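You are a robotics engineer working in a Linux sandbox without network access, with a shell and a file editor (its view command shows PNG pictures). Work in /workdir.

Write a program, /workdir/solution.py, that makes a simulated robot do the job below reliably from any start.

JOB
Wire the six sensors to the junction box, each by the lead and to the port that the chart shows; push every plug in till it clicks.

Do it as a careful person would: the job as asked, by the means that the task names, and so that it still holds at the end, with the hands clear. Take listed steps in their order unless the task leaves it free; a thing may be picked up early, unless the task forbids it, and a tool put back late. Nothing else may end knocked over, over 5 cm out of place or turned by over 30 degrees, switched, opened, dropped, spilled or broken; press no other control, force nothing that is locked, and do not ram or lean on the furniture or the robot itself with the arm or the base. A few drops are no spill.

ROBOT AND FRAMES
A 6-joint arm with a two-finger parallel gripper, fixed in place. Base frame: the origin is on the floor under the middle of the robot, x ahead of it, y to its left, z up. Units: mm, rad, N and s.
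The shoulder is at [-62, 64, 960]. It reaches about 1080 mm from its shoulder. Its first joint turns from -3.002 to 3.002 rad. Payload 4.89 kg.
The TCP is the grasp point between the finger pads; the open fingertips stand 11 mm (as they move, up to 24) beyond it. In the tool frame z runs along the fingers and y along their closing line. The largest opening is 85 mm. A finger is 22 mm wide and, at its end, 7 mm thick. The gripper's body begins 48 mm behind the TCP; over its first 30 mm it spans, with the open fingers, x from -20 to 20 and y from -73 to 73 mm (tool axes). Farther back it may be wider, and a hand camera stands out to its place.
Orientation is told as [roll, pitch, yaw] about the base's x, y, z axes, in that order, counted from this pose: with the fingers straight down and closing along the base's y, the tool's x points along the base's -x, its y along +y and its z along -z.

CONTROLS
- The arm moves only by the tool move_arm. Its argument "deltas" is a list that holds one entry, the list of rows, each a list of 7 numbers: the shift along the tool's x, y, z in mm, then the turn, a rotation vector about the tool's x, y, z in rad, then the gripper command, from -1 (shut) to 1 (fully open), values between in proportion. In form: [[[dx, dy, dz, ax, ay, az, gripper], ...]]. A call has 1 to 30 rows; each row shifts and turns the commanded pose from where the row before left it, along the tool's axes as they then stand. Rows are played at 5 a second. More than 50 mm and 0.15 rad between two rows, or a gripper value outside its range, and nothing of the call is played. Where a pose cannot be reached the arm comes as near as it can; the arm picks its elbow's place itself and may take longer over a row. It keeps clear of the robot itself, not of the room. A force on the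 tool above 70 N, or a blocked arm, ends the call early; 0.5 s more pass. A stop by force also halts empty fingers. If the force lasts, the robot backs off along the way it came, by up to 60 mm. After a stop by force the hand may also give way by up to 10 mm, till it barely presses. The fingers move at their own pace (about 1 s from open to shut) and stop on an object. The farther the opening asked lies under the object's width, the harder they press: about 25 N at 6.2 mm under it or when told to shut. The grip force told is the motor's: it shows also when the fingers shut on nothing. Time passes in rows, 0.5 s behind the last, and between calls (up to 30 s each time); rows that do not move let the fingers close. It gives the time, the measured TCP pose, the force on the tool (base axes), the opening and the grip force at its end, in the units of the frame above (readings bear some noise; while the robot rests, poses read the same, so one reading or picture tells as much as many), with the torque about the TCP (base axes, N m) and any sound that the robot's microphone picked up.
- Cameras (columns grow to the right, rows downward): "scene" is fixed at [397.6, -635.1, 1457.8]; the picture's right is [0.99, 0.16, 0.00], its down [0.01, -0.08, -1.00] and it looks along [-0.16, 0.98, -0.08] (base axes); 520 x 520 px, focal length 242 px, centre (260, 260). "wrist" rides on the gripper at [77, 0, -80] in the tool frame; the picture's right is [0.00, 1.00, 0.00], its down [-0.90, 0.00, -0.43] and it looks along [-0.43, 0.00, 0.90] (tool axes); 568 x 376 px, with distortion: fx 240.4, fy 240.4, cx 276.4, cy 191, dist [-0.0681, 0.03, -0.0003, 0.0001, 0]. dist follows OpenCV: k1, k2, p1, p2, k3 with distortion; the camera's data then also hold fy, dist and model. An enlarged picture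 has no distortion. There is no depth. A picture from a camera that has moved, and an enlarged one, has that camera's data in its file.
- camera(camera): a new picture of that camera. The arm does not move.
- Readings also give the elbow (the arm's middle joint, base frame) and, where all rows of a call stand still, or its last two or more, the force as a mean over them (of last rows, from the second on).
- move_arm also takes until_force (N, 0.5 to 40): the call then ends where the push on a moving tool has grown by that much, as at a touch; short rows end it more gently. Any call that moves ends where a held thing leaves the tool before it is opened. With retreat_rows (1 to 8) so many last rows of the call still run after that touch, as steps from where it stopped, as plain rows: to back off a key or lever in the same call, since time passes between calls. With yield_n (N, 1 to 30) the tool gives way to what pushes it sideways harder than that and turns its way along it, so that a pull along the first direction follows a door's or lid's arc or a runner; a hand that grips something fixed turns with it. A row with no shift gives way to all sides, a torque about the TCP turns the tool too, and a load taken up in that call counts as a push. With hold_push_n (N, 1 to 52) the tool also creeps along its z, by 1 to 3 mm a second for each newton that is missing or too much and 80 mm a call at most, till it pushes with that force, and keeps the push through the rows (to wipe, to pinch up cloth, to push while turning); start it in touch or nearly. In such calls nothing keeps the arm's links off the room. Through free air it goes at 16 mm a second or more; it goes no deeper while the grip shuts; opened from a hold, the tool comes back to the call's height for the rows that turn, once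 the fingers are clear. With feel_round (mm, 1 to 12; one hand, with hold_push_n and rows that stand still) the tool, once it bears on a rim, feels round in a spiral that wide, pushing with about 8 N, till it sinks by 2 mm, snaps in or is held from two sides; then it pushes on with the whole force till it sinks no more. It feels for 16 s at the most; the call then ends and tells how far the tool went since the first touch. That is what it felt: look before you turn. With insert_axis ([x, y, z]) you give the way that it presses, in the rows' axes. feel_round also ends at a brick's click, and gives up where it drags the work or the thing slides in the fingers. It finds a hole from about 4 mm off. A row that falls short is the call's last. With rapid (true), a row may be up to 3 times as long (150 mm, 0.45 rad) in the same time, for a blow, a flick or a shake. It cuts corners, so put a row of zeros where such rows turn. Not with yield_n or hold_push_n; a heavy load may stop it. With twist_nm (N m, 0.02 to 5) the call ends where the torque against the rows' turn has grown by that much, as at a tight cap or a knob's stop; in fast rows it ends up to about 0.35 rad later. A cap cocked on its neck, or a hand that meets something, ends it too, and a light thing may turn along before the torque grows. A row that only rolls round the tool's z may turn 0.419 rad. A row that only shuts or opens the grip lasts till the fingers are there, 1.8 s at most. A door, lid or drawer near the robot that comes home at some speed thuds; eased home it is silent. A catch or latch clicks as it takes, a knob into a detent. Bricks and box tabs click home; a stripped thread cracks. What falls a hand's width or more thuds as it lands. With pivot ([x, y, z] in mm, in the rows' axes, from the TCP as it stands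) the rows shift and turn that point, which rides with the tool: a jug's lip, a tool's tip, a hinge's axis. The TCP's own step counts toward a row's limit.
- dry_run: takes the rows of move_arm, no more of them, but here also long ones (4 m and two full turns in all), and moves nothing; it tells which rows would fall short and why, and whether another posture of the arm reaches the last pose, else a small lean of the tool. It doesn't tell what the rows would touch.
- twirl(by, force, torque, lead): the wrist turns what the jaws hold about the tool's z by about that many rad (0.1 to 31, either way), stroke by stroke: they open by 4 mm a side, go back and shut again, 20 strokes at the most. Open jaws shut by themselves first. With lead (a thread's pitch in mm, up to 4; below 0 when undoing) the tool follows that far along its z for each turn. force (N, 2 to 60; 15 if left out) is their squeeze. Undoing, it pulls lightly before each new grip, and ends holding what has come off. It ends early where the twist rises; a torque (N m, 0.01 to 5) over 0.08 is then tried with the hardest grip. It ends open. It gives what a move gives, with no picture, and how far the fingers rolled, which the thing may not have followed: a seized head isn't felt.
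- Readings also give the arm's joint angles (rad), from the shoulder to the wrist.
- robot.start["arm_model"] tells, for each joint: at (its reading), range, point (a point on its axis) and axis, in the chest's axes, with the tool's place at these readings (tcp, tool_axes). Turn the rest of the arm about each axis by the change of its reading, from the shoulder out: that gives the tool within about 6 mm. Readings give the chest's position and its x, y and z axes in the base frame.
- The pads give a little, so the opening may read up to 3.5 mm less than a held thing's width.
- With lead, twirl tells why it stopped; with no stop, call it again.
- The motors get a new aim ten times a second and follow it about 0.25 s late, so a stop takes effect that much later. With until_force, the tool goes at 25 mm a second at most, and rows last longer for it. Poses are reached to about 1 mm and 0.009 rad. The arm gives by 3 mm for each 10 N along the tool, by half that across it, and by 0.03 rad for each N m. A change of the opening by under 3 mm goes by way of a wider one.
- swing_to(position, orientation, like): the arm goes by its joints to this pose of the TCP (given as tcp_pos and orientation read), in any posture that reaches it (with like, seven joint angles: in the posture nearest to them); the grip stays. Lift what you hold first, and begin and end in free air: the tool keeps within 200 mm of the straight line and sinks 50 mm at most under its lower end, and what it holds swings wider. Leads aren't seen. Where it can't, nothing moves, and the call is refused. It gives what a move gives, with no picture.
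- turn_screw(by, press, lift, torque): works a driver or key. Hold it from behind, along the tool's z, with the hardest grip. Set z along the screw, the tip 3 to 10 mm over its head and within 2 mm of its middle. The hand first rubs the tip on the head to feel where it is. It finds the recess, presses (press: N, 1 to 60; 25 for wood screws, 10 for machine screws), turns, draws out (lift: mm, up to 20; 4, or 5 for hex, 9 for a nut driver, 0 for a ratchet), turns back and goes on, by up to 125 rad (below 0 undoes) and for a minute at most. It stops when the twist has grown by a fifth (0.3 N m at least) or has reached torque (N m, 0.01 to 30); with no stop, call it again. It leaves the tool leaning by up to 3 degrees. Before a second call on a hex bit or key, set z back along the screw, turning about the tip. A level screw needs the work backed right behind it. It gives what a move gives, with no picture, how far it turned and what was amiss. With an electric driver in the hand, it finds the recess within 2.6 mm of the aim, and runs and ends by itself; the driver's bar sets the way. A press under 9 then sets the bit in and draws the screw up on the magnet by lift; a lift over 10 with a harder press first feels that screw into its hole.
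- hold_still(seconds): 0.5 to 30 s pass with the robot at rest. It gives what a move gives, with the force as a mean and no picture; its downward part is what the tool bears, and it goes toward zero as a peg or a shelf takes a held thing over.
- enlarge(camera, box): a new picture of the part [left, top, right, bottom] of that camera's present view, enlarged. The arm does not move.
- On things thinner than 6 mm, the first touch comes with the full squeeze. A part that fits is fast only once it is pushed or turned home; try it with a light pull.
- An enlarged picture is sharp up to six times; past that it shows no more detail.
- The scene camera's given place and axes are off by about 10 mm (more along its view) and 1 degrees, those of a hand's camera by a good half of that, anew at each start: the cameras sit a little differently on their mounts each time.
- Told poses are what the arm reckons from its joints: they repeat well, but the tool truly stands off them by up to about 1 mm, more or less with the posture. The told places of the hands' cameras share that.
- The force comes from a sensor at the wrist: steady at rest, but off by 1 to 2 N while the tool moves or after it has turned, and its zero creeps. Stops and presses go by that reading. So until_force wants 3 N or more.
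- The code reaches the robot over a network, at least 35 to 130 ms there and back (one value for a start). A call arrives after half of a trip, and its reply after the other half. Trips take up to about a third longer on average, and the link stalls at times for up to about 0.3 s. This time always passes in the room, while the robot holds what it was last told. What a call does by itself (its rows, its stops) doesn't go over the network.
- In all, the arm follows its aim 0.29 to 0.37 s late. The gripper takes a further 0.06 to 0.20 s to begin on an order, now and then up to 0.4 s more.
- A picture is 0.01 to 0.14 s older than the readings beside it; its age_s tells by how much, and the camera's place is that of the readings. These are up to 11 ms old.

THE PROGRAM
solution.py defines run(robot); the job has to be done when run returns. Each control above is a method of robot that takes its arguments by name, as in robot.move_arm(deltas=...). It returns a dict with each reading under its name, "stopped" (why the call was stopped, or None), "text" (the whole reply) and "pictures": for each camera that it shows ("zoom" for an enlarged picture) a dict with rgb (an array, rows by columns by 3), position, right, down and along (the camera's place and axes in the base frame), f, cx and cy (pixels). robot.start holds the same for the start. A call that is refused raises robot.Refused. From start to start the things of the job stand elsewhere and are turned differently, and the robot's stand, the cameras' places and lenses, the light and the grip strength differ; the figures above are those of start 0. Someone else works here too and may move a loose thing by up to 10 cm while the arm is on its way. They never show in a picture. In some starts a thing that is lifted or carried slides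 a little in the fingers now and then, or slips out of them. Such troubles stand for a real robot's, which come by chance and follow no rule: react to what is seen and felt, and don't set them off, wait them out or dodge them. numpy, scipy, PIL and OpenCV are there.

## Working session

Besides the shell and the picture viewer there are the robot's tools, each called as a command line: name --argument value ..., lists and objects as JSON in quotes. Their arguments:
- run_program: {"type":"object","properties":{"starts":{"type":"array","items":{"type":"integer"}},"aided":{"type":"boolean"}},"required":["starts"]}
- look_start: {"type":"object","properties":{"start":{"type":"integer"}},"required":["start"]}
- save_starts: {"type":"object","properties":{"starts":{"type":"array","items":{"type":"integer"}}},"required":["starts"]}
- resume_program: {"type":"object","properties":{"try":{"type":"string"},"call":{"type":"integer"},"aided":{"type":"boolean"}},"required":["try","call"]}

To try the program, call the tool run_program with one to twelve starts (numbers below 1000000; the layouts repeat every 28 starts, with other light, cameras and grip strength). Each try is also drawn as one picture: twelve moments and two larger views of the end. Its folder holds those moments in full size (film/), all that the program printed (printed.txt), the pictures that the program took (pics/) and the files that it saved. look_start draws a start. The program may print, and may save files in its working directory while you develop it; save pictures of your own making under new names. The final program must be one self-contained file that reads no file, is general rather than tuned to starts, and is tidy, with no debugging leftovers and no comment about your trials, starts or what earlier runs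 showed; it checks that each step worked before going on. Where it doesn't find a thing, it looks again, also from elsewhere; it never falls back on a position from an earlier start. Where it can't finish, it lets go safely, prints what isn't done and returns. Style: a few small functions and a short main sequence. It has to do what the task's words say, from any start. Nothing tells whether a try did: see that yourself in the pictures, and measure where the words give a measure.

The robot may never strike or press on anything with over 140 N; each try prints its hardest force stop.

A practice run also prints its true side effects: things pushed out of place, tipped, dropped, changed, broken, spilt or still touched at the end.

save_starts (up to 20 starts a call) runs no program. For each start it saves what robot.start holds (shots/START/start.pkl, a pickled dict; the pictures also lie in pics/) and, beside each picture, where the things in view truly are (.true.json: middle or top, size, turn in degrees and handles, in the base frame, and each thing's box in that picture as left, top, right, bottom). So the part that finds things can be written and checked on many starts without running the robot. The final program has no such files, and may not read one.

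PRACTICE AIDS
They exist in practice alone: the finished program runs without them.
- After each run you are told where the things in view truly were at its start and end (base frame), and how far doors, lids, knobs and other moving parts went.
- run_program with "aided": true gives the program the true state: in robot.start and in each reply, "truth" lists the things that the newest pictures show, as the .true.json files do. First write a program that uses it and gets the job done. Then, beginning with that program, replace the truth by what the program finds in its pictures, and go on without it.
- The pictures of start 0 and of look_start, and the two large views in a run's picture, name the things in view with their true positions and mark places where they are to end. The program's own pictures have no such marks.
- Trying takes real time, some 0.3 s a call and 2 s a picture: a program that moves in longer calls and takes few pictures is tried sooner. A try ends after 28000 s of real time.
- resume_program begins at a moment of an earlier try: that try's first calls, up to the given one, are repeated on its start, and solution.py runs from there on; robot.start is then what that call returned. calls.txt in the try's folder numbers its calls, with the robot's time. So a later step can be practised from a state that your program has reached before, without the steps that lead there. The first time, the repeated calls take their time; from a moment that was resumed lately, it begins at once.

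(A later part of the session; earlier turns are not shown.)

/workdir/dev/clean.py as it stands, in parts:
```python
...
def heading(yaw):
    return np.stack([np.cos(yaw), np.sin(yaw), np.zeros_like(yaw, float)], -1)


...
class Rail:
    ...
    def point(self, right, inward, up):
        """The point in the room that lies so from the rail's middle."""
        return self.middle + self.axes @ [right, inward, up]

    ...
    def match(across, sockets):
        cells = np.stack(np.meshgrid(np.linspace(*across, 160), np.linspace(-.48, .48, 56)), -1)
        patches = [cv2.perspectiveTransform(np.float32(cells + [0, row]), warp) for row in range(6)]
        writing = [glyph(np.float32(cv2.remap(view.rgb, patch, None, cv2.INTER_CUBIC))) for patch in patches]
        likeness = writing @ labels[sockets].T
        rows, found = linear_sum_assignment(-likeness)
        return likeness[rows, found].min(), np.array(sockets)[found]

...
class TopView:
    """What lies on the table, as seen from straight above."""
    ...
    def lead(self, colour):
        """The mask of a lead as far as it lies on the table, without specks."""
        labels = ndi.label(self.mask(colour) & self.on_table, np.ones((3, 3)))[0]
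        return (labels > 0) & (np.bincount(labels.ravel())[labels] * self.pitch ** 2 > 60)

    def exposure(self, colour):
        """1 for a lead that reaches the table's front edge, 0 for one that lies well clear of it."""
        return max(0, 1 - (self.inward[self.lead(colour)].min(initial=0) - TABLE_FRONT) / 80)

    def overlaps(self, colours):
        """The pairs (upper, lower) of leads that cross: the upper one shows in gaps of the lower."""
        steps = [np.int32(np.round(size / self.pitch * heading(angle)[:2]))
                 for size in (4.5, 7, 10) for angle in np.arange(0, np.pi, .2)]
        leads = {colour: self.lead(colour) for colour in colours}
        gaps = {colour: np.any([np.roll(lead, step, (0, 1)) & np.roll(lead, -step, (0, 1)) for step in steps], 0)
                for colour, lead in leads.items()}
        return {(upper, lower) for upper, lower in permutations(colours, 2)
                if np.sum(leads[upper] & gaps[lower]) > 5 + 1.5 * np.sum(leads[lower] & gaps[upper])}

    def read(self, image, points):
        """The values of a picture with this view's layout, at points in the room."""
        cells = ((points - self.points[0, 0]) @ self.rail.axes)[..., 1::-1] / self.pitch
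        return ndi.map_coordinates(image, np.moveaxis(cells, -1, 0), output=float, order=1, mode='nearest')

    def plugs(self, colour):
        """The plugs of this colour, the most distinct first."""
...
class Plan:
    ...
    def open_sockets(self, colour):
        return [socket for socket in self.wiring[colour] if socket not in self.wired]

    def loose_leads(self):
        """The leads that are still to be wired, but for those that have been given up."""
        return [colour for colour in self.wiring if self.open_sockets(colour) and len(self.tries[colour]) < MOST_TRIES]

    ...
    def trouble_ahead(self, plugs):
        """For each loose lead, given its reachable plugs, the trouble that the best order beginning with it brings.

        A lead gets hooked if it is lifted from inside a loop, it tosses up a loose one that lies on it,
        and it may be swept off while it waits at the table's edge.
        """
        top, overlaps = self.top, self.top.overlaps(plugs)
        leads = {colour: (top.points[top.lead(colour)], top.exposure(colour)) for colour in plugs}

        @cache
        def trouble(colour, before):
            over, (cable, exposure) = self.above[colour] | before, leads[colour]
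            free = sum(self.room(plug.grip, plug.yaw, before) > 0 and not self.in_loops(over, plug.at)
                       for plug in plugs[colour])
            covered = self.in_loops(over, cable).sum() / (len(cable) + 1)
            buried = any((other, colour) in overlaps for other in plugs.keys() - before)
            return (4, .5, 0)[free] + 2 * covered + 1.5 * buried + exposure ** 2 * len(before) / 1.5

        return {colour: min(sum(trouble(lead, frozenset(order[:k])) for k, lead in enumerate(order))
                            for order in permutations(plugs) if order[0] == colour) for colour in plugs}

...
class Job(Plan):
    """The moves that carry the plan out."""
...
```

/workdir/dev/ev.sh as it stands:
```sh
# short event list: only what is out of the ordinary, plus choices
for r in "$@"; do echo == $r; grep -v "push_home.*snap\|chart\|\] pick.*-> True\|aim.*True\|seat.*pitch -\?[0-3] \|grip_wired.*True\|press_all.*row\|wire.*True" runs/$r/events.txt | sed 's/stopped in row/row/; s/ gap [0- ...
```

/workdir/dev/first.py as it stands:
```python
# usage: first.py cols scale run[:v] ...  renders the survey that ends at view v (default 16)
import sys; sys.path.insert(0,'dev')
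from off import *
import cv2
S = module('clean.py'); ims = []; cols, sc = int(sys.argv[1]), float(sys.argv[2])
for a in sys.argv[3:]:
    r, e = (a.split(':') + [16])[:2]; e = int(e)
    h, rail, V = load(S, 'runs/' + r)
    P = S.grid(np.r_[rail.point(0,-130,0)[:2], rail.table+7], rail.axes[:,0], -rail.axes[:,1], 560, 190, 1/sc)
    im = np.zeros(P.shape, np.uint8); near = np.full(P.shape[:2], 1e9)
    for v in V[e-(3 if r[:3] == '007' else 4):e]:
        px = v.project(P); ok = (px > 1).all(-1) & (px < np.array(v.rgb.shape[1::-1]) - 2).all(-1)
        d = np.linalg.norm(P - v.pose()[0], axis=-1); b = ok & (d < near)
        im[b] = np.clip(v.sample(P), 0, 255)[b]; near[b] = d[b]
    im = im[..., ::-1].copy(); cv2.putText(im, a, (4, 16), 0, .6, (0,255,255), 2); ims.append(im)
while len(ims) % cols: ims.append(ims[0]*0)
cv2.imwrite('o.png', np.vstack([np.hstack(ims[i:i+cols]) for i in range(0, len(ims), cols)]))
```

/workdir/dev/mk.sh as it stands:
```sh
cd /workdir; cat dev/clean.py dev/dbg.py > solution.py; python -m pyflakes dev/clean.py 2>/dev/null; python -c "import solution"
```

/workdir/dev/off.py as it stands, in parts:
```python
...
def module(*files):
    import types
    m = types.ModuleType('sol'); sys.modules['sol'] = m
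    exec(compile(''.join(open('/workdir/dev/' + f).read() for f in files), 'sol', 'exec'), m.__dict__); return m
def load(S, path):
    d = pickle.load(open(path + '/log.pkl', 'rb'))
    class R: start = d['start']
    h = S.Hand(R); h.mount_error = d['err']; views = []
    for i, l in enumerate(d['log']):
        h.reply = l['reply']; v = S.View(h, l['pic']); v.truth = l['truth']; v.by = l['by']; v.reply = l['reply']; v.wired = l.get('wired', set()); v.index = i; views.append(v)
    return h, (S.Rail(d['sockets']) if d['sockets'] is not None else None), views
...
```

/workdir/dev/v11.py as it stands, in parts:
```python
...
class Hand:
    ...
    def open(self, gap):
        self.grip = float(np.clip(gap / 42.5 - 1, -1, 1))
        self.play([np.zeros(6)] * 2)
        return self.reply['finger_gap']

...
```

run_program --starts '[87,86,92,122,179,174,57,65,69,68,61,63]'

```text
start 87: the program ran to its end; ended at 1178 s after 453 calls; force stops 0; side effects: none; picture: runs/026_start87/film.png
truly, at the start (base frame, mm): red sensor lead middle [807.0, 389.0, 745.0]; red sensor plug middle [919.0, 448.0, 747.0], turned 110.0 degrees; red sensor plug middle [888.0, 486.0, 747.0], turned 144.0 degrees; yellow sensor lead middle [384.0, 579.0, 743.0]; yellow sensor plug middle [496.0, 511.0, 747.0], turned -110.0 degrees; yellow sensor plug middle [513.0, 558.0, 747.0], turned -111.0 degrees; blue sensor lead middle [83.0, 414.0, 744.0]; blue sensor plug middle [207.0, 422.0, 747.0], turned 101.0 degrees; blue sensor plug middle [212.0, 458.0, 747.0], turned 81.0 degrees; green sensor lead middle [98.0, 444.0, 744.0]; green sensor plug middle [-26.0, 486.0, 747.0], turned 36.0 degrees; green sensor plug middle [-2.0, 528.0, 747.0], turned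 -119.0 degrees; white sensor lead middle [472.0, 458.0, 743.0]; white sensor plug middle [358.0, 406.0, 747.0], turned -67.0 degrees; white sensor plug middle [338.0, 452.0, 747.0], turned -67.0 degrees; purple sensor lead middle [709.0, 491.0, 743.0]
truly, at the end (base frame, mm): red sensor lead middle [260.0, 513.0, 769.0]; red sensor plug middle [400.0, 616.0, 785.0], turned -5.0 degrees; red sensor plug middle [125.0, 616.0, 785.0], turned 1.0 degrees; yellow sensor lead middle [260.0, 494.0, 761.0]; yellow sensor plug middle [320.0, 616.0, 785.0], turned 162.0 degrees; yellow sensor plug middle [185.0, 616.0, 785.0], turned 178.0 degrees; blue sensor lead middle [332.0, 499.0, 760.0]; blue sensor plug middle [440.0, 616.0, 785.0], turned 180.0 degrees; blue sensor plug middle [245.0, 616.0, 785.0], turned 43.0 degrees; green sensor lead middle [476.0, 526.0, 766.0]; green sensor plug middle [360.0, 616.0, 785.0], turned 66.0 degrees; green sensor plug middle [595.0, 616.0, 785.0], turned 177.0 degrees; white sensor lead middle [594.0, 506.0, 760.0]; white sensor plug middle [520.0, 616.0, 785.0], turned 0.0 degrees; purple sensor lead middle [597.0, 505.0, 759.0]; purple sensor plug middle [480.0, 616.0, 785.0], turned 13.0 degrees
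wired 12 steps 14 drag 2 fail 0 unplug 0 feel 0 pops 0 thuds 0

start 86: the program ran to its end; ended at 1136 s after 453 calls; force stops 0; side effects: none; picture: runs/026_start86/film.png
truly, at the start (base frame, mm): red sensor lead middle [734.0, 523.0, 743.0]; red sensor plug middle [839.0, 471.0, 747.0], turned -90.0 degrees; red sensor plug middle [876.0, 514.0, 747.0], turned 18.0 degrees; yellow sensor lead middle [283.0, 567.0, 744.0]; yellow sensor plug middle [428.0, 560.0, 747.0], turned 100.0 degrees; blue sensor lead middle [114.0, 510.0, 743.0]; green sensor lead middle [212.0, 550.0, 744.0]; white sensor lead middle [457.0, 451.0, 743.0]; purple sensor lead middle [721.0, 542.0, 744.0]; purple sensor plug middle [591.0, 514.0, 747.0], turned -3.0 degrees; purple sensor plug middle [595.0, 582.0, 747.0], turned -87.0 degrees
truly, at the end (base frame, mm): red sensor lead middle [281.0, 607.0, 775.0]; red sensor plug middle [400.0, 666.0, 785.0], turned 36.0 degrees; red sensor plug middle [125.0, 666.0, 785.0], turned -178.0 degrees; yellow sensor lead middle [261.0, 544.0, 760.0]; yellow sensor plug middle [320.0, 666.0, 785.0], turned -175.0 degrees; yellow sensor plug middle [185.0, 666.0, 785.0], turned 65.0 degrees; blue sensor lead middle [339.0, 550.0, 757.0]; blue sensor plug middle [440.0, 666.0, 785.0], turned -12.0 degrees; blue sensor plug middle [245.0, 666.0, 785.0], turned -1.0 degrees; green sensor lead middle [477.0, 554.0, 761.0]; green sensor plug middle [360.0, 666.0, 785.0], turned -1.0 degrees; green sensor plug middle [595.0, 666.0, 785.0], turned -180.0 degrees; white sensor lead middle [590.0, 543.0, 760.0]; white sensor plug middle [520.0, 666.0, 785.0], turned 1.0 degrees; white sensor plug middle [655.0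, 666.0, 785.0], turned 0.0 degrees; purple sensor lead middle [600.0, 554.0, 760.0]
wired 12 steps 14 drag 2 fail 0 unplug 0 feel 0 pops 0 thuds 0

start 92: the program ran to its end; ended at 1120 s after 435 calls; force stops 0; side effects: none; picture: runs/026_start92/film.png
truly, at the start (base frame, mm): red sensor lead middle [709.0, 464.0, 741.0]; yellow sensor lead middle [390.0, 659.0, 743.0]; yellow sensor plug middle [509.0, 602.0, 747.0], turned 77.0 degrees; yellow sensor plug middle [521.0, 650.0, 747.0], turned -105.0 degrees; blue sensor lead middle [137.0, 501.0, 743.0]; blue sensor plug middle [268.0, 491.0, 747.0], turned 97.0 degrees; blue sensor plug middle [262.0, 541.0, 747.0], turned 98.0 degrees; green sensor lead middle [213.0, 669.0, 743.0]; green sensor plug middle [97.0, 650.0, 747.0], turned -72.0 degrees; green sensor plug middle [82.0, 697.0, 747.0], turned -72.0 degrees; white sensor lead middle [512.0, 571.0, 743.0]; white sensor plug middle [406.0, 515.0, 747.0], turned -55.0 degrees; white sensor plug middle [377.0, 556.0, 747.0], turned -55.0 degrees; purple sensor lead middle [749.0, 642.0, 743.0]; purple sensor plug middle [623.0, 603.0, 747.0], turned -84.0 degrees; purple sensor plug middle [618.0, 652.0, 747.0], turned -84.0 degrees
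truly, at the end (base frame, mm): red sensor lead middle [311.0, 612.0, 771.0]; red sensor plug middle [175.0, 716.0, 785.0], turned 6.0 degrees; red sensor plug middle [450.0, 716.0, 785.0], turned 0.0 degrees; yellow sensor lead middle [310.0, 593.0, 760.0]; yellow sensor plug middle [370.0, 716.0, 785.0], turned -115.0 degrees; yellow sensor plug middle [235.0, 716.0, 785.0], turned -175.0 degrees; blue sensor lead middle [391.0, 598.0, 759.0]; blue sensor plug middle [490.0, 716.0, 785.0], turned -168.0 degrees; blue sensor plug middle [295.0, 716.0, 785.0], turned -178.0 degrees; green sensor lead middle [521.0, 605.0, 760.0]; green sensor plug middle [410.0, 716.0, 785.0], turned 82.0 degrees; green sensor plug middle [645.0, 716.0, 785.0], turned 2.0 degrees; white sensor lead middle [625.0, 597.0, 757.0]; white sensor plug middle [570.0, 716.0, 785.0], turned 24.0 degrees; white sensor plug middle [705.0, 716.0, 785.0], turned -2.0 degrees; purple sensor lead middle [652.0, 626.0, 759.0]
wired 12 steps 13 drag 1 fail 0 unplug 0 feel 0 pops 0 thuds 0

start 122: the program ran to its end; ended at 1199 s after 453 calls; force stops 0; side effects: none; picture: runs/026_start122/film.png
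truly, at the start (base frame, mm): red sensor lead middle [622.0, 500.0, 747.0]; red sensor plug middle [737.0, 516.0, 747.0], turned 88.0 degrees; red sensor plug middle [739.0, 565.0, 747.0], turned 96.0 degrees; yellow sensor lead middle [301.0, 484.0, 743.0]; yellow sensor plug middle [436.0, 484.0, 747.0], turned -66.0 degrees; yellow sensor plug middle [415.0, 530.0, 747.0], turned -66.0 degrees; blue sensor lead middle [114.0, 407.0, 743.0]; blue sensor plug middle [245.0, 402.0, 747.0], turned 99.0 degrees; blue sensor plug middle [238.0, 451.0, 747.0], turned -82.0 degrees; green sensor lead middle [260.0, 588.0, 743.0]; green sensor plug middle [132.0, 559.0, 747.0], turned -89.0 degrees; green sensor plug middle [131.0, 609.0, 747.0], turned -89.0 degrees; white sensor lead middle [461.0, 457.0, 743.0]; white sensor plug middle [347.0, 392.0, 747.0], turned -72.0 degrees; white sensor plug middle [331.0, 439.0, 747.0], turned -71.0 degrees; purple sensor lead middle [701.0, 513.0, 743.0]
truly, at the end (base frame, mm): red sensor lead middle [264.0, 513.0, 768.0]; red sensor plug middle [125.0, 616.0, 785.0], turned 0.0 degrees; red sensor plug middle [400.0, 616.0, 785.0], turned 153.0 degrees; yellow sensor lead middle [240.0, 495.0, 759.0]; yellow sensor plug middle [320.0, 616.0, 785.0], turned 40.0 degrees; yellow sensor plug middle [185.0, 616.0, 785.0], turned 178.0 degrees; blue sensor lead middle [340.0, 499.0, 758.0]; blue sensor plug middle [440.0, 616.0, 785.0], turned -2.0 degrees; blue sensor plug middle [245.0, 616.0, 785.0], turned 9.0 degrees; green sensor lead middle [475.0, 504.0, 762.0]; green sensor plug middle [360.0, 616.0, 785.0], turned -7.0 degrees; green sensor plug middle [595.0, 616.0, 785.0], turned -178.0 degrees; white sensor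 lead middle [592.0, 493.0, 761.0]; white sensor plug middle [520.0, 616.0, 785.0], turned 1.0 degrees; white sensor plug middle [655.0, 616.0, 785.0], turned -155.0 degrees; purple sensor lead middle [594.0, 504.0, 760.0]
wired 12 steps 14 drag 2 fail 0 unplug 0 feel 0 pops 0 thuds 1

start 179: the program ran to its end; ended at 1142 s after 435 calls; force stops 0; side effects: none; picture: runs/026_start179/film.png
truly, at the start (base frame, mm): red sensor lead middle [703.0, 459.0, 743.0]; red sensor plug middle [822.0, 467.0, 747.0], turned 20.0 degrees; yellow sensor lead middle [319.0, 519.0, 743.0]; yellow sensor plug middle [449.0, 541.0, 747.0], turned 111.0 degrees; yellow sensor plug middle [432.0, 588.0, 747.0], turned -69.0 degrees; blue sensor lead middle [51.0, 391.0, 743.0]; blue sensor plug middle [183.0, 385.0, 747.0], turned 99.0 degrees; blue sensor plug middle [175.0, 434.0, 747.0], turned 100.0 degrees; green sensor lead middle [177.0, 565.0, 743.0]; green sensor plug middle [46.0, 555.0, 747.0], turned -97.0 degrees; green sensor plug middle [51.0, 605.0, 747.0], turned -97.0 degrees; white sensor lead middle [445.0, 506.0, 745.0]; white sensor plug middle [318.0, 514.0, 747.0], turned -97.0 degrees; white sensor plug middle [325.0, 566.0, 747.0], turned -97.0 degrees; purple sensor lead middle [690.0, 522.0, 744.0]; purple sensor plug middle [565.0, 518.0, 747.0], turned 82.0 degrees
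truly, at the end (base frame, mm): red sensor lead middle [213.0, 510.0, 765.0]; red sensor plug middle [350.0, 616.0, 785.0], turned 129.0 degrees; red sensor plug middle [75.0, 616.0, 785.0], turned 179.0 degrees; yellow sensor lead middle [208.0, 494.0, 759.0]; yellow sensor plug middle [270.0, 616.0, 785.0], turned -8.0 degrees; yellow sensor plug middle [135.0, 616.0, 785.0], turned -178.0 degrees; blue sensor lead middle [290.0, 499.0, 757.0]; blue sensor plug middle [390.0, 616.0, 785.0], turned -2.0 degrees; blue sensor plug middle [195.0, 616.0, 785.0], turned 179.0 degrees; green sensor lead middle [425.0, 504.0, 761.0]; green sensor plug middle [310.0, 616.0, 785.0], turned -146.0 degrees; green sensor plug middle [545.0, 616.0, 785.0], turned 180.0 degrees; white sensor lead middle [539.0, 510.0, 758.0]; white sensor plug middle [605.0, 616.0, 785.0], turned 179.0 degrees; white sensor plug middle [470.0, 616.0, 785.0], turned 175.0 degrees; purple sensor lead middle [549.0, 504.0, 762.0]
wired 12 steps 13 drag 1 fail 0 unplug 0 feel 0 pops 0 thuds 0

start 174: the program ran to its end; ended at 1058 s after 417 calls; force stops 0; side effects: none; picture: runs/026_start174/film.png
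truly, at the start (base frame, mm): red sensor lead middle [687.0, 434.0, 744.0]; red sensor plug middle [825.0, 431.0, 747.0], turned -84.0 degrees; red sensor plug middle [804.0, 477.0, 747.0], turned 100.0 degrees; yellow sensor lead middle [301.0, 542.0, 743.0]; yellow sensor plug middle [429.0, 573.0, 747.0], turned -65.0 degrees; yellow sensor plug middle [408.0, 619.0, 747.0], turned -66.0 degrees; blue sensor lead middle [114.0, 475.0, 743.0]; blue sensor plug middle [237.0, 430.0, 747.0], turned 81.0 degrees; blue sensor plug middle [245.0, 479.0, 747.0], turned 82.0 degrees; green sensor lead middle [166.0, 642.0, 743.0]; green sensor plug middle [44.0, 596.0, 747.0], turned -79.0 degrees; green sensor plug middle [35.0, 645.0, 747.0], turned -79.0 degrees; white sensor lead middle [531.0, 460.0, 745.0]; white sensor plug middle [401.0, 447.0, 747.0], turned 89.0 degrees; white sensor plug middle [403.0, 476.0, 747.0], turned 90.0 degrees; purple sensor lead middle [721.0, 562.0, 743.0]
truly, at the end (base frame, mm): red sensor lead middle [263.0, 562.0, 762.0]; red sensor plug middle [400.0, 666.0, 785.0], turned 180.0 degrees; red sensor plug middle [125.0, 666.0, 785.0], turned 178.0 degrees; yellow sensor lead middle [253.0, 544.0, 757.0]; yellow sensor plug middle [320.0, 666.0, 785.0], turned 1.0 degrees; yellow sensor plug middle [185.0, 666.0, 785.0], turned -180.0 degrees; blue sensor lead middle [341.0, 564.0, 763.0]; blue sensor plug middle [245.0, 666.0, 785.0], turned 102.0 degrees; blue sensor plug middle [440.0, 666.0, 785.0], turned 4.0 degrees; green sensor lead middle [492.0, 556.0, 761.0]; green sensor plug middle [360.0, 666.0, 785.0], turned -2.0 degrees; green sensor plug middle [595.0, 666.0, 785.0], turned -165.0 degrees; white sensor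 lead middle [581.0, 564.0, 770.0]; white sensor plug middle [655.0, 666.0, 785.0], turned -178.0 degrees; white sensor plug middle [520.0, 666.0, 785.0], turned 0.0 degrees; purple sensor lead middle [595.0, 555.0, 759.0]
wired 12 steps 12 drag 0 fail 0 unplug 0 feel 0 pops 0 thuds 0

start 57: the program ran to its end; ended at 1172 s after 469 calls; force stops 0; side effects: none; picture: runs/026_start57/film.png
truly, at the start (base frame, mm): red sensor lead middle [724.0, 615.0, 743.0]; red sensor plug middle [847.0, 569.0, 747.0], turned 81.0 degrees; red sensor plug middle [855.0, 618.0, 747.0], turned 81.0 degrees; yellow sensor lead middle [298.0, 576.0, 743.0]; yellow sensor plug middle [420.0, 526.0, 747.0], turned -101.0 degrees; yellow sensor plug middle [429.0, 575.0, 747.0], turned -102.0 degrees; blue sensor lead middle [15.0, 584.0, 743.0]; blue sensor plug middle [145.0, 569.0, 747.0], turned 95.0 degrees; blue sensor plug middle [142.0, 618.0, 747.0], turned 95.0 degrees; green sensor lead middle [95.0, 581.0, 743.0]; green sensor plug middle [-16.0, 530.0, 747.0], turned -62.0 degrees; green sensor plug middle [-40.0, 574.0, 747.0], turned -62.0 degrees; white sensor lead middle [464.0, 414.0, 742.0]; white sensor plug middle [333.0, 430.0, 747.0], turned 71.0 degrees; white sensor plug middle [350.0, 478.0, 747.0], turned 71.0 degrees; purple sensor lead middle [701.0, 479.0, 743.0]
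truly, at the end (base frame, mm): red sensor lead middle [217.0, 561.0, 765.0]; red sensor plug middle [350.0, 666.0, 785.0], turned 134.0 degrees; red sensor plug middle [75.0, 666.0, 785.0], turned -180.0 degrees; yellow sensor lead middle [205.0, 543.0, 760.0]; yellow sensor plug middle [270.0, 666.0, 785.0], turned 53.0 degrees; yellow sensor plug middle [135.0, 666.0, 785.0], turned -180.0 degrees; blue sensor lead middle [293.0, 548.0, 760.0]; blue sensor plug middle [390.0, 666.0, 785.0], turned 165.0 degrees; blue sensor plug middle [195.0, 666.0, 785.0], turned -180.0 degrees; green sensor lead middle [429.0, 564.0, 774.0]; green sensor plug middle [545.0, 666.0, 785.0], turned -93.0 degrees; green sensor plug middle [310.0, 666.0, 785.0], turned -179.0 degrees; white sensor lead middle [542.0, 545.0, 759.0]; white sensor plug middle [470.0, 666.0, 785.0], turned 2.0 degrees; white sensor plug middle [605.0, 666.0, 785.0], turned 0.0 degrees; purple sensor lead middle [549.0, 555.0, 759.0]
wired 12 steps 15 drag 2 fail 1 unplug 0 feel 0 pops 0 thuds 0

start 65: the program ran to its end; ended at 1254 s after 507 calls; force stops 0; side effects: none; picture: runs/026_start65/film.png
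truly, at the start (base frame, mm): red sensor lead middle [471.0, 528.0, 743.0]; red sensor plug middle [583.0, 460.0, 747.0], turned 70.0 degrees; red sensor plug middle [601.0, 507.0, 747.0], turned 70.0 degrees; yellow sensor lead middle [186.0, 604.0, 743.0]; yellow sensor plug middle [304.0, 583.0, 747.0], turned -107.0 degrees; yellow sensor plug middle [318.0, 631.0, 747.0], turned -107.0 degrees; blue sensor lead middle [6.0, 472.0, 743.0]; blue sensor plug middle [136.0, 457.0, 747.0], turned 94.0 degrees; blue sensor plug middle [133.0, 506.0, 747.0], turned 95.0 degrees; green sensor lead middle [16.0, 667.0, 743.0]; green sensor plug middle [-97.0, 661.0, 747.0], turned -73.0 degrees; green sensor plug middle [-111.0, 709.0, 747.0], turned -73.0 degrees; white sensor lead middle [380.0, 460.0, 743.0]; white sensor plug middle [250.0, 471.0, 747.0], turned -106.0 degrees; white sensor plug middle [263.0, 519.0, 747.0], turned -106.0 degrees; purple sensor lead middle [561.0, 531.0, 743.0]
truly, at the end (base frame, mm): red sensor lead middle [165.0, 561.0, 764.0]; red sensor plug middle [300.0, 666.0, 785.0], turned 86.0 degrees; red sensor plug middle [25.0, 666.0, 785.0], turned 180.0 degrees; yellow sensor lead middle [179.0, 549.0, 759.0]; yellow sensor plug middle [220.0, 666.0, 785.0], turned 22.0 degrees; yellow sensor plug middle [85.0, 666.0, 785.0], turned 20.0 degrees; blue sensor lead middle [249.0, 548.0, 764.0]; blue sensor plug middle [145.0, 666.0, 785.0], turned 180.0 degrees; blue sensor plug middle [340.0, 666.0, 785.0], turned -178.0 degrees; green sensor lead middle [361.0, 560.0, 764.0]; green sensor plug middle [260.0, 666.0, 785.0], turned -99.0 degrees; green sensor plug middle [495.0, 666.0, 785.0], turned -179.0 degrees; white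 sensor lead middle [479.0, 543.0, 762.0]; white sensor plug middle [420.0, 666.0, 785.0], turned -150.0 degrees; white sensor plug middle [555.0, 666.0, 785.0], turned 180.0 degrees; purple sensor lead middle [491.0, 555.0, 764.0]
wired 12 steps 17 drag 5 fail 0 unplug 0 feel 0 pops 0 thuds 0

start 69: the program ran to its end; ended at 1072 s after 435 calls; force stops 0; side effects: none; picture: runs/026_start69/film.png
truly, at the start (base frame, mm): red sensor lead middle [758.0, 490.0, 743.0]; red sensor plug middle [888.0, 475.0, 747.0], turned 95.0 degrees; red sensor plug middle [884.0, 525.0, 747.0], turned 95.0 degrees; yellow sensor lead middle [307.0, 558.0, 743.0]; yellow sensor plug middle [442.0, 560.0, 747.0], turned -67.0 degrees; yellow sensor plug middle [422.0, 606.0, 747.0], turned -67.0 degrees; blue sensor lead middle [120.0, 520.0, 743.0]; blue sensor plug middle [242.0, 471.0, 747.0], turned 79.0 degrees; blue sensor plug middle [251.0, 520.0, 747.0], turned -102.0 degrees; green sensor lead middle [118.0, 596.0, 743.0]; white sensor lead middle [520.0, 472.0, 743.0]; white sensor plug middle [390.0, 454.0, 747.0], turned -93.0 degrees; white sensor plug middle [393.0, 504.0, 747.0], turned -93.0 degrees; purple sensor lead middle [786.0, 614.0, 743.0]; purple sensor plug middle [667.0, 559.0, 747.0], turned -76.0 degrees; purple sensor plug middle [655.0, 608.0, 747.0], turned -77.0 degrees
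truly, at the end (base frame, mm): red sensor lead middle [265.0, 560.0, 766.0]; red sensor plug middle [400.0, 666.0, 785.0], turned 2.0 degrees; red sensor plug middle [125.0, 666.0, 785.0], turned 178.0 degrees; yellow sensor lead middle [250.0, 544.0, 759.0]; yellow sensor plug middle [320.0, 666.0, 785.0], turned 158.0 degrees; yellow sensor plug middle [185.0, 666.0, 785.0], turned 176.0 degrees; blue sensor lead middle [343.0, 549.0, 758.0]; blue sensor plug middle [440.0, 666.0, 785.0], turned -164.0 degrees; blue sensor plug middle [245.0, 666.0, 785.0], turned -1.0 degrees; green sensor lead middle [478.0, 554.0, 760.0]; green sensor plug middle [360.0, 666.0, 785.0], turned -1.0 degrees; green sensor plug middle [595.0, 666.0, 785.0], turned -40.0 degrees; white sensor lead middle [588.0, 544.0, 758.0]; white sensor plug middle [520.0, 666.0, 785.0], turned 0.0 degrees; white sensor plug middle [655.0, 666.0, 785.0], turned -25.0 degrees; purple sensor lead middle [596.0, 553.0, 764.0]
wired 12 steps 13 drag 1 fail 0 unplug 0 feel 0 pops 0 thuds 0

start 68: the program ran to its end; ended at 1107 s after 417 calls; force stops 0; side effects: none; picture: runs/026_start68/film.png
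truly, at the start (base frame, mm): red sensor lead middle [635.0, 473.0, 744.0]; red sensor plug middle [763.0, 497.0, 747.0], turned -74.0 degrees; red sensor plug middle [753.0, 530.0, 747.0], turned 109.0 degrees; yellow sensor lead middle [273.0, 592.0, 743.0]; yellow sensor plug middle [405.0, 584.0, 747.0], turned -83.0 degrees; yellow sensor plug middle [398.0, 634.0, 747.0], turned -83.0 degrees; blue sensor lead middle [30.0, 468.0, 741.0]; blue sensor plug middle [155.0, 513.0, 747.0], turned -59.0 degrees; blue sensor plug middle [128.0, 555.0, 747.0], turned -59.0 degrees; green sensor lead middle [108.0, 702.0, 743.0]; green sensor plug middle [-16.0, 667.0, 747.0], turned -80.0 degrees; green sensor plug middle [-24.0, 716.0, 747.0], turned -80.0 degrees; white sensor lead middle [532.0, 481.0, 744.0]; white sensor plug middle [405.0, 481.0, 747.0], turned 76.0 degrees; white sensor plug middle [407.0, 531.0, 747.0], turned 77.0 degrees; purple sensor lead middle [738.0, 581.0, 743.0]
truly, at the end (base frame, mm): red sensor lead middle [212.0, 611.0, 761.0]; red sensor plug middle [350.0, 716.0, 785.0], turned -18.0 degrees; red sensor plug middle [75.0, 716.0, 785.0], turned -7.0 degrees; yellow sensor lead middle [209.0, 593.0, 760.0]; yellow sensor plug middle [270.0, 716.0, 785.0], turned -18.0 degrees; yellow sensor plug middle [135.0, 716.0, 785.0], turned -148.0 degrees; blue sensor lead middle [291.0, 599.0, 757.0]; blue sensor plug middle [390.0, 716.0, 785.0], turned -2.0 degrees; blue sensor plug middle [195.0, 716.0, 785.0], turned -2.0 degrees; green sensor lead middle [428.0, 604.0, 762.0]; green sensor plug middle [310.0, 716.0, 785.0], turned 6.0 degrees; green sensor plug middle [545.0, 716.0, 785.0], turned 163.0 degrees; white sensor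 lead middle [543.0, 594.0, 759.0]; white sensor plug middle [470.0, 716.0, 785.0], turned 14.0 degrees; white sensor plug middle [605.0, 716.0, 785.0], turned 13.0 degrees; purple sensor lead middle [551.0, 604.0, 759.0]
wired 12 steps 12 drag 0 fail 0 unplug 0 feel 0 pops 0 thuds 0

start 61: the program ran to its end; ended at 1081 s after 417 calls; force stops 0; side effects: none; picture: runs/026_start61/film.png
truly, at the start (base frame, mm): red sensor lead middle [538.0, 536.0, 743.0]; red sensor plug middle [658.0, 511.0, 747.0], turned -85.0 degrees; red sensor plug middle [675.0, 557.0, 747.0], turned -92.0 degrees; yellow sensor lead middle [314.0, 584.0, 743.0]; yellow sensor plug middle [443.0, 613.0, 747.0], turned -66.0 degrees; yellow sensor plug middle [423.0, 659.0, 747.0], turned -67.0 degrees; blue sensor lead middle [11.0, 462.0, 741.0]; blue sensor plug middle [141.0, 484.0, 747.0], turned -68.0 degrees; blue sensor plug middle [122.0, 530.0, 747.0], turned -68.0 degrees; green sensor lead middle [29.0, 583.0, 743.0]; green sensor plug middle [-101.0, 563.0, 747.0], turned -93.0 degrees; green sensor plug middle [-99.0, 613.0, 747.0], turned -93.0 degrees; white sensor lead middle [494.0, 492.0, 745.0]; white sensor plug middle [356.0, 479.0, 747.0], turned 91.0 degrees; white sensor plug middle [377.0, 516.0, 747.0], turned 91.0 degrees; purple sensor lead middle [683.0, 627.0, 743.0]
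truly, at the end (base frame, mm): red sensor lead middle [164.0, 611.0, 767.0]; red sensor plug middle [300.0, 716.0, 785.0], turned 133.0 degrees; red sensor plug middle [25.0, 716.0, 785.0], turned 179.0 degrees; yellow sensor lead middle [162.0, 594.0, 760.0]; yellow sensor plug middle [220.0, 716.0, 785.0], turned 157.0 degrees; yellow sensor plug middle [85.0, 716.0, 785.0], turned 179.0 degrees; blue sensor lead middle [244.0, 598.0, 761.0]; blue sensor plug middle [340.0, 716.0, 785.0], turned 0.0 degrees; blue sensor plug middle [145.0, 716.0, 785.0], turned 179.0 degrees; green sensor lead middle [379.0, 604.0, 761.0]; green sensor plug middle [260.0, 716.0, 785.0], turned -1.0 degrees; green sensor plug middle [495.0, 716.0, 785.0], turned -23.0 degrees; white sensor lead middle [488.0, 594.0, 758.0]; white sensor plug middle [420.0, 716.0, 785.0], turned 3.0 degrees; white sensor plug middle [555.0, 716.0, 785.0], turned -2.0 degrees; purple sensor lead middle [493.0, 604.0, 763.0]
wired 12 steps 12 drag 0 fail 0 unplug 0 feel 0 pops 0 thuds 0

start 63: the program ran to its end; ended at 1127 s after 453 calls; force stops 0; side effects: none; picture: runs/026_start63/film.png
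truly, at the start (base frame, mm): red sensor lead middle [750.0, 519.0, 745.0]; red sensor plug middle [871.0, 571.0, 747.0], turned -52.0 degrees; red sensor plug middle [840.0, 615.0, 747.0], turned -53.0 degrees; yellow sensor lead middle [369.0, 464.0, 744.0]; yellow sensor plug middle [490.0, 516.0, 747.0], turned 43.0 degrees; yellow sensor plug middle [448.0, 573.0, 747.0], turned -47.0 degrees; blue sensor lead middle [-3.0, 534.0, 743.0]; blue sensor plug middle [104.0, 457.0, 747.0], turned 66.0 degrees; blue sensor plug middle [125.0, 502.0, 747.0], turned 66.0 degrees; green sensor lead middle [226.0, 595.0, 743.0]; green sensor plug middle [95.0, 582.0, 747.0], turned -96.0 degrees; green sensor plug middle [100.0, 631.0, 747.0], turned -96.0 degrees; white sensor lead middle [345.0, 482.0, 744.0]; white sensor plug middle [217.0, 466.0, 747.0], turned -91.0 degrees; white sensor plug middle [217.0, 513.0, 747.0], turned -90.0 degrees; purple sensor lead middle [712.0, 531.0, 744.0]
truly, at the end (base frame, mm): red sensor lead middle [215.0, 561.0, 766.0]; red sensor plug middle [350.0, 666.0, 785.0], turned 177.0 degrees; red sensor plug middle [75.0, 666.0, 785.0], turned 179.0 degrees; yellow sensor lead middle [204.0, 543.0, 760.0]; yellow sensor plug middle [270.0, 666.0, 785.0], turned 1.0 degrees; yellow sensor plug middle [135.0, 666.0, 785.0], turned 7.0 degrees; blue sensor lead middle [290.0, 548.0, 761.0]; blue sensor plug middle [390.0, 666.0, 785.0], turned 1.0 degrees; blue sensor plug middle [195.0, 666.0, 785.0], turned 126.0 degrees; green sensor lead middle [425.0, 555.0, 761.0]; green sensor plug middle [310.0, 666.0, 785.0], turned -125.0 degrees; green sensor plug middle [545.0, 666.0, 785.0], turned -170.0 degrees; white sensor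 lead middle [531.0, 547.0, 771.0]; white sensor plug middle [605.0, 666.0, 785.0], turned -165.0 degrees; white sensor plug middle [470.0, 666.0, 785.0], turned 180.0 degrees; purple sensor lead middle [546.0, 560.0, 766.0]
wired 12 steps 14 drag 2 fail 0 unplug 0 feel 0 pops 0 thuds 0
```

```bash
cd /workdir && sh dev/ev.sh 026_start122 | head -12; python dev/first.py 2 0.7 026_start122:21 026_start122:27 025_start94:21 025_start94:27; python dev/c11.py 026_start122:21; cat dev/c11.py
```

```text
== 026_start122
[v16 t42] green None
[v17 t58] reach_down [-148.8 -75.5 -20.4] F [-0.1 0.4 -0.5] gap 14.0 row 14: F much 
[v17 t69] drag green -> True gap 3.1 Fmax 1.2
[v21 t79] purple -1[ 149. -119.]/80 s1.00
[v22 t95] plan [ 301. -200.]
[v22 t114] carry [ 149.8 -118.7 441.7] F [ 0.1 -0.4 -0.4] gap 14.0 thud None 
[v27 t169] purple +0[ 226. -224.]/-104 s1.17
[v33 t222] white +1[ -88. -194.]/109 s1.06
[v34 t238] plan [ 29. -200.]
[v39 t313] white +0[ 38. -190.]/72 s1.16
[v45 t362] blue -1[-182. -181.]/-81 s1.15
026_start122:21 -> purple [149, -119] | {'blue': ('0.7', '', [([-175, -230], 0.0), ([-182, -181], 0.1)]), 'white': ('0.5', '', [([-72, -241], 0.0), ([-88, -193], 0.1)])}
# offline choose at a logged survey: run:v ...
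import sys; sys.path.insert(0,'dev')
from off import *
S = module('clean.py'); C = {}
W = {'red': (0, 5), 'yellow': (1, 3), 'blue': (2, 6), 'green': (9, 4), 'white': (10, 8), 'purple': (11, 7)}
for a in sys.argv[1:]:
    r, v = a.split(':'); v = int(v)
    if r not in C: C[r] = load(S, 'runs/' + r)
    h, rail, V = C[r]; job = S.Job(h, rail, W); job.wired = set(V[v-1].wired)
    for c in job.loose_leads(): job.above[c] = {o for o in W if not job.open_sockets(o)}
    job.top = T = S.TopView(V[v-4:v], rail, rail.point(0,-120,0), (640,220), 1.4)
    if hasattr(job, 'note_loops'): job.note_loops()
    c, p = job.choose(); loc = lambda p: rail.local(p)[:2].round().astype(int).tolist()
    print(a, '->', c, p and loc(p.at), '|', {c: ('%.1f' % T.exposure(c), ''.join(o[0] for o in job.above[c]), [(loc(p.at), round(float(T.clutter(p)), 1)) for p in T.plugs(c)[:2]]) for c in job.loose_leads() if T.exposure(c) > .5})
```

View /workdir/o.png

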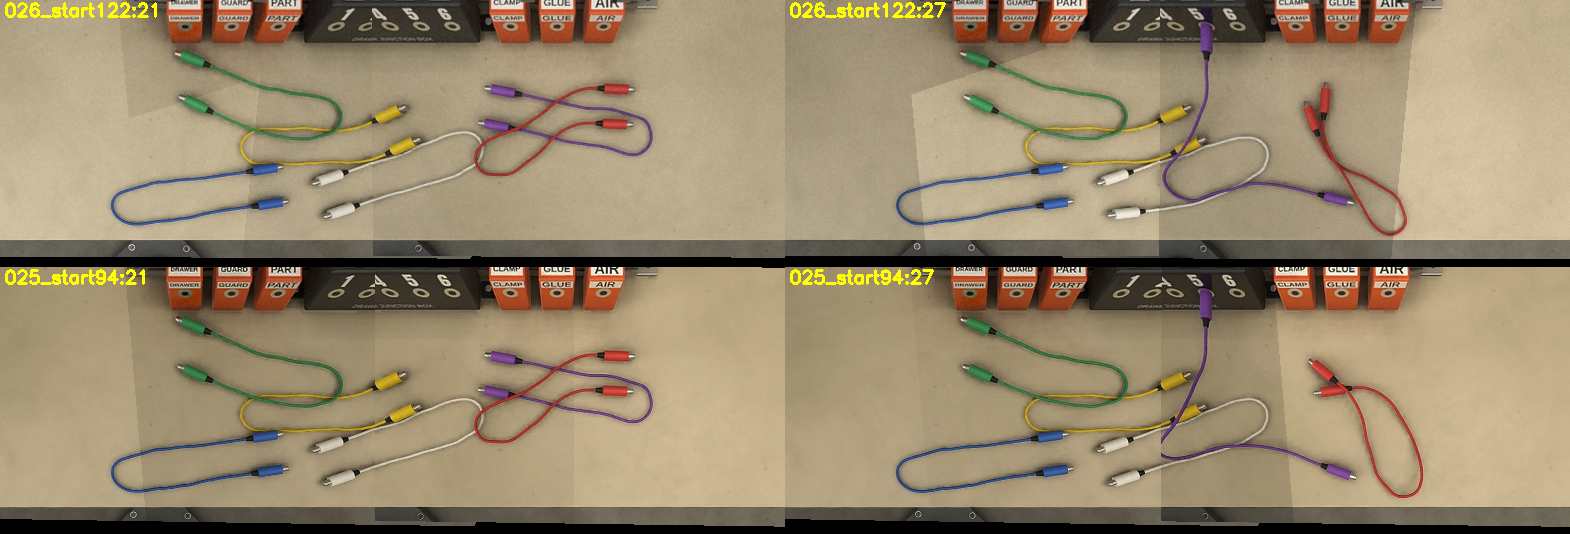

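```bash
cd /workdir && cat > dev/c13.py <<'E'
# overlaps and trouble at logged surveys; lists picks of buried leads over all runs given
import sys, re; sys.path.insert(0,'dev')
from off import *
from itertools import permutations
S = module('clean.py')
W = {'red': (0, 5), 'yellow': (1, 3), 'blue': (2, 6), 'green': (9, 4), 'white': (10, 8), 'purple': (11, 7)}
def counts(T, colours):
    steps = [np.int32(np.round(size / T.pitch * S.heading(angle)[:2])) for size in (4.5, 7, 10) for angle in np.arange(0, np.pi, .2)]
    leads = {c: T.lead(c) for c in colours}
    gaps = {c: np.any([np.roll(l, s, (0, 1)) & np.roll(l, -s, (0, 1)) for s in steps], 0) for c, l in leads.items()}
    return {(u, l): (int(np.sum(leads[u] & gaps[l])), int(np.sum(leads[l] & gaps[u])), S.ndi.label(S.ndi.binary_dilation(leads[u] & gaps[l], iterations=3))[1]) for u, l in permutations(colours, 2)}
for r in sys.argv[1:]:
    h, rail, V = load(S, r); ev = open(r + '/events.txt').read().split('\n')
    ch = [(int(re.match(r'\[v(\d+)', e).group(1)), e.split('-> ')[1].split()[:2], k) for k, e in enumerate(ev) if '] choose' in e]
    for n, (v, (c, p), k) in enumerate(ch[:-1]):
        job = S.Job(h, rail, W); job.wired = set(V[v-1].wired)
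        if p == 'None' or len(job.open_sockets(c)) < 2: continue
        T = S.TopView(V[v-4:v], rail, rail.point(0,-120,0), (640,220), 1.4); L = job.loose_leads()
        C = counts(T, L); ups = [u for u, l in T.overlaps(L) if l == c]
        if not ups: continue
        v2 = ch[n+1][0]; T2 = S.TopView(V[v2-4:v2], rail, rail.point(0,-120,0), (640,220), 1.4)
        thud = any('thud' in e for e in ev[k:ch[n+1][2]])
        for u in ups:
            a, b = T.points[T.lead(u)], T2.points[T2.lead(u)]
            from scipy.spatial import cKDTree
            moved = np.percentile(cKDTree(a).query(b)[0], 90) if len(b) else -1
            print(r[5:], int(r.split('start')[1]) % 28, 'v', v, c, 'under', u, C[u, c], 'moved %.0f' % moved, 'exp %.1f->%.1f' % (T.exposure(u), T2.exposure(u)), 'THUD' * thud, flush=True)
E
ls -d runs/02[2456]_start* | xargs -P 6 -n 4 python dev/c13.py 2>&1 | sort -k2,2n
```

```text
025_start94 10 v 21 purple under red (36, 2, 3) moved 125 exp 0.0->0.8 THUD
025_start94 10 v 62 yellow under green (24, 10, 2) moved 1 exp 0.0->0.0 
026_start122 10 v 21 purple under red (33, 2, 3) moved 123 exp 0.0->0.8 THUD
026_start122 10 v 57 yellow under green (24, 9, 2) moved 1 exp 0.0->0.0 
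022_start95 11 v 16 yellow under white (30, 0, 3) moved 72 exp 0.0->0.2 THUD
024_start123 11 v 16 yellow under white (28, 1, 3) moved 25 exp 0.0->0.0 THUD
024_start123 11 v 33 purple under red (13, 0, 1) moved 49 exp 0.1->0.0 
024_start67 11 v 16 yellow under white (21, 0, 3) moved 52 exp 0.0->0.1 THUD
024_start67 11 v 33 purple under red (12, 0, 1) moved 41 exp 0.1->0.0 
```

```bash
cd /workdir && cp dev/clean.py dev/v11t.py && python - <<'E'
s = open('dev/clean.py').read()
def sub(s, a, b, n=1):
    assert s.count(a) == n, (s.count(a), a)
    return s.replace(a, b)
s = sub(s, '''    def overlaps(self, colours):
        """The pairs (upper, lower) of leads that cross: the upper one shows in gaps of the lower."""
''', '''    def crossings(self, colours):
        """{(upper, lower): in how many places} for leads that cross. The upper one shows in gaps of the lower."""
''')
s = sub(s, '''        return {(upper, lower) for upper, lower in permutations(colours, 2)
                if np.sum(leads[upper] & gaps[lower]) > 5 + 1.5 * np.sum(leads[lower] & gaps[upper])}
''', '''        bridges = {(upper, lower): leads[upper] & gaps[lower] for upper, lower in permutations(colours, 2)}
        return {pair: ndi.label(ndi.binary_dilation(bridge, iterations=3))[1] for pair, bridge in bridges.items()
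                if bridge.sum() > 5 + 1.5 * bridges[pair[::-1]].sum()}
''')
s = sub(s, "it tosses up a loose one that lies on it,", "it carries up a loose one that lies right across it,")
s = sub(s, "top, overlaps = self.top, self.top.overlaps(plugs)", "top, crossings = self.top, self.top.crossings(plugs)")
s = sub(s, '''            buried = any((other, colour) in overlaps for other in plugs.keys() - before)
            return (4, .5, 0)[free] + 2 * covered + 1.5 * buried + exposure ** 2 * len(before) / 1.5
''', '''            crossed = max(crossings.get((other, colour), 0) for other in plugs.keys() - before)
            buried = 1.5 * (crossed > 0) + 5 * (crossed > 2)
            return (4, .5, 0)[free] + 2 * covered + buried + exposure ** 2 * len(before) / 1.5
''')
open('dev/clean.py', 'w').write(s)
E
sh dev/mk.sh; cat dev/c5.py; python dev/c5.py 026_start122 026_start179 025_start39 026_start87 026_start86 026_start63 2>&1 | cut -c1-250;  python dev/c11.py 026_start122:21 025_start94:21 026_start122:16 024_start67:16
```

```text
import sys; sys.path.insert(0,'dev')
from off import *
import time
S = module('clean.py')
W = {'red': (0, 5), 'yellow': (1, 3), 'blue': (2, 6), 'green': (9, 4), 'white': (10, 8), 'purple': (11, 7)}
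for r in sys.argv[1:]:
    h, rail, V = load(S, 'runs/'+r)
    loc = lambda p: ((p - rail.middle) @ rail.axes)[:2].round().astype(int).tolist()
    job = S.Job(h, rail, W); print(r)
    job.top = T = S.TopView(V[13 if r[:3]=='007' else 12:16], rail, rail.point(0,-120,0), (640,220), 1.4)
    P = {c: T.plugs(c) for c in W}; T.plugs = lambda c: P[c]
    print('  clutter', {c: [round(T.clutter(p),2) for p in P[c][:2]] for c in W})
    print('  overlaps', T.overlaps(W))
    while job.loose_leads():
        t=time.time(); c, pl = job.choose()
        print('  ', c, pl and (loc(pl.at), int(pl.side), 'BURIED' if job.in_loops(job.above[c], pl.at) else ''), 'cov %.2f' % job.in_loops(job.above[c], T.points[T.mask(c)]).mean(), pl and (lambda p: (round(p[0]), p[1], loc(p[2])))(job.plan_first(c, pl.side)), '%.1fs' % (time.time()-t))
        job.wired |= set(W[c]); T.kinds[T.mask(c)] = 9
        for p in P[c]: T.kinds[np.linalg.norm(T.points - p.at, axis=-1) < 32] = 9
        T.bulky = S.ndi.grey_opening(~T.mask('table'), 6)
        for o in job.loose_leads(): job.above[o].add(c)
026_start122
  clutter {'red': [np.float64(0.0), np.float64(0.15)], 'yellow': [np.float64(0.09), np.float64(0.0)], 'blue': [np.float64(0.0), np.float64(0.07)], 'green': [np.float64(0.0), np.float64(0.0)], 'white': [np.float64(0.0), np.float64(0.08)], 'purple': [n
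Traceback (most recent call last):
  File "/workdir/dev/c5.py", line 13, in <module>
    print('  overlaps', T.overlaps(W))
                        ^^^^^^^^^^
AttributeError: 'TopView' object has no attribute 'overlaps'
026_start122:21 -> white [-72, -241] | {'blue': ('0.7', '', [([-175, -230], 0.0), ([-182, -181], 0.1)]), 'white': ('0.5', '', [([-72, -241], 0.0), ([-88, -193], 0.1)])}
025_start94:21 -> white [-72, -241] | {'blue': ('0.7', '', [([-175, -231], 0.0), ([-182, -181], 0.1)]), 'white': ('0.5', '', [([-72, -241], 0.0), ([-88, -193], 0.1)])}
026_start122:16 -> green None | {'blue': ('0.7', '', [([-175, -230], 0.0), ([-182, -181], 0.1)]), 'white': ('0.5', '', [([-72, -241], 0.0), ([-88, -193], 0.1)])}
024_start67:16 -> white [-51, -118] | {'blue': ('0.8', '', [([-187, -246], 0.0), ([-194, -197], 0.0)])}
```

```bash
cd /workdir && sed -i "s/print('  overlaps', T.overlaps(W))/print('  crossings', {u[0]+l[0]: n for (u, l), n in T.crossings(W).items()})/; /'  clutter'/d" dev/c5.py && for r in 026_start122 026_start179 026_start87 026_start86 026_start63 026_start57; do python dev/c5.py $r > /tmp/c5_$r.txt 2>&1 & done; wait; cat /tmp/c5_*.txt | grep -v '^   ' | cut -c1-200; cat /tmp/c5_026_start122.txt | cut -c1-150
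```

```text
026_start122
  crossings {'rp': 3}
026_start179
  crossings {'rp': 1, 'wy': 3}
026_start57
  crossings {}
026_start63
  crossings {'rp': 3}
026_start86
  crossings {'gy': 2}
026_start87
  crossings {'bg': 3}
026_start122
  crossings {'rp': 3}
   green None cov 0.00 None 3.2s
   white ([-72, -241], -1, '') cov 0.46 (60, 8, [298, -200]) 2.9s
   blue ([-175, -230], 1, '') cov 0.00 (78, 6, [-339, -110]) 2.2s
   red ([318, -116], 1, '') cov 0.48 (80, 5, [-380, -110]) 1.6s
   yellow None cov 1.00 None 0.9s
   purple None cov 0.61 None 0.3s
```

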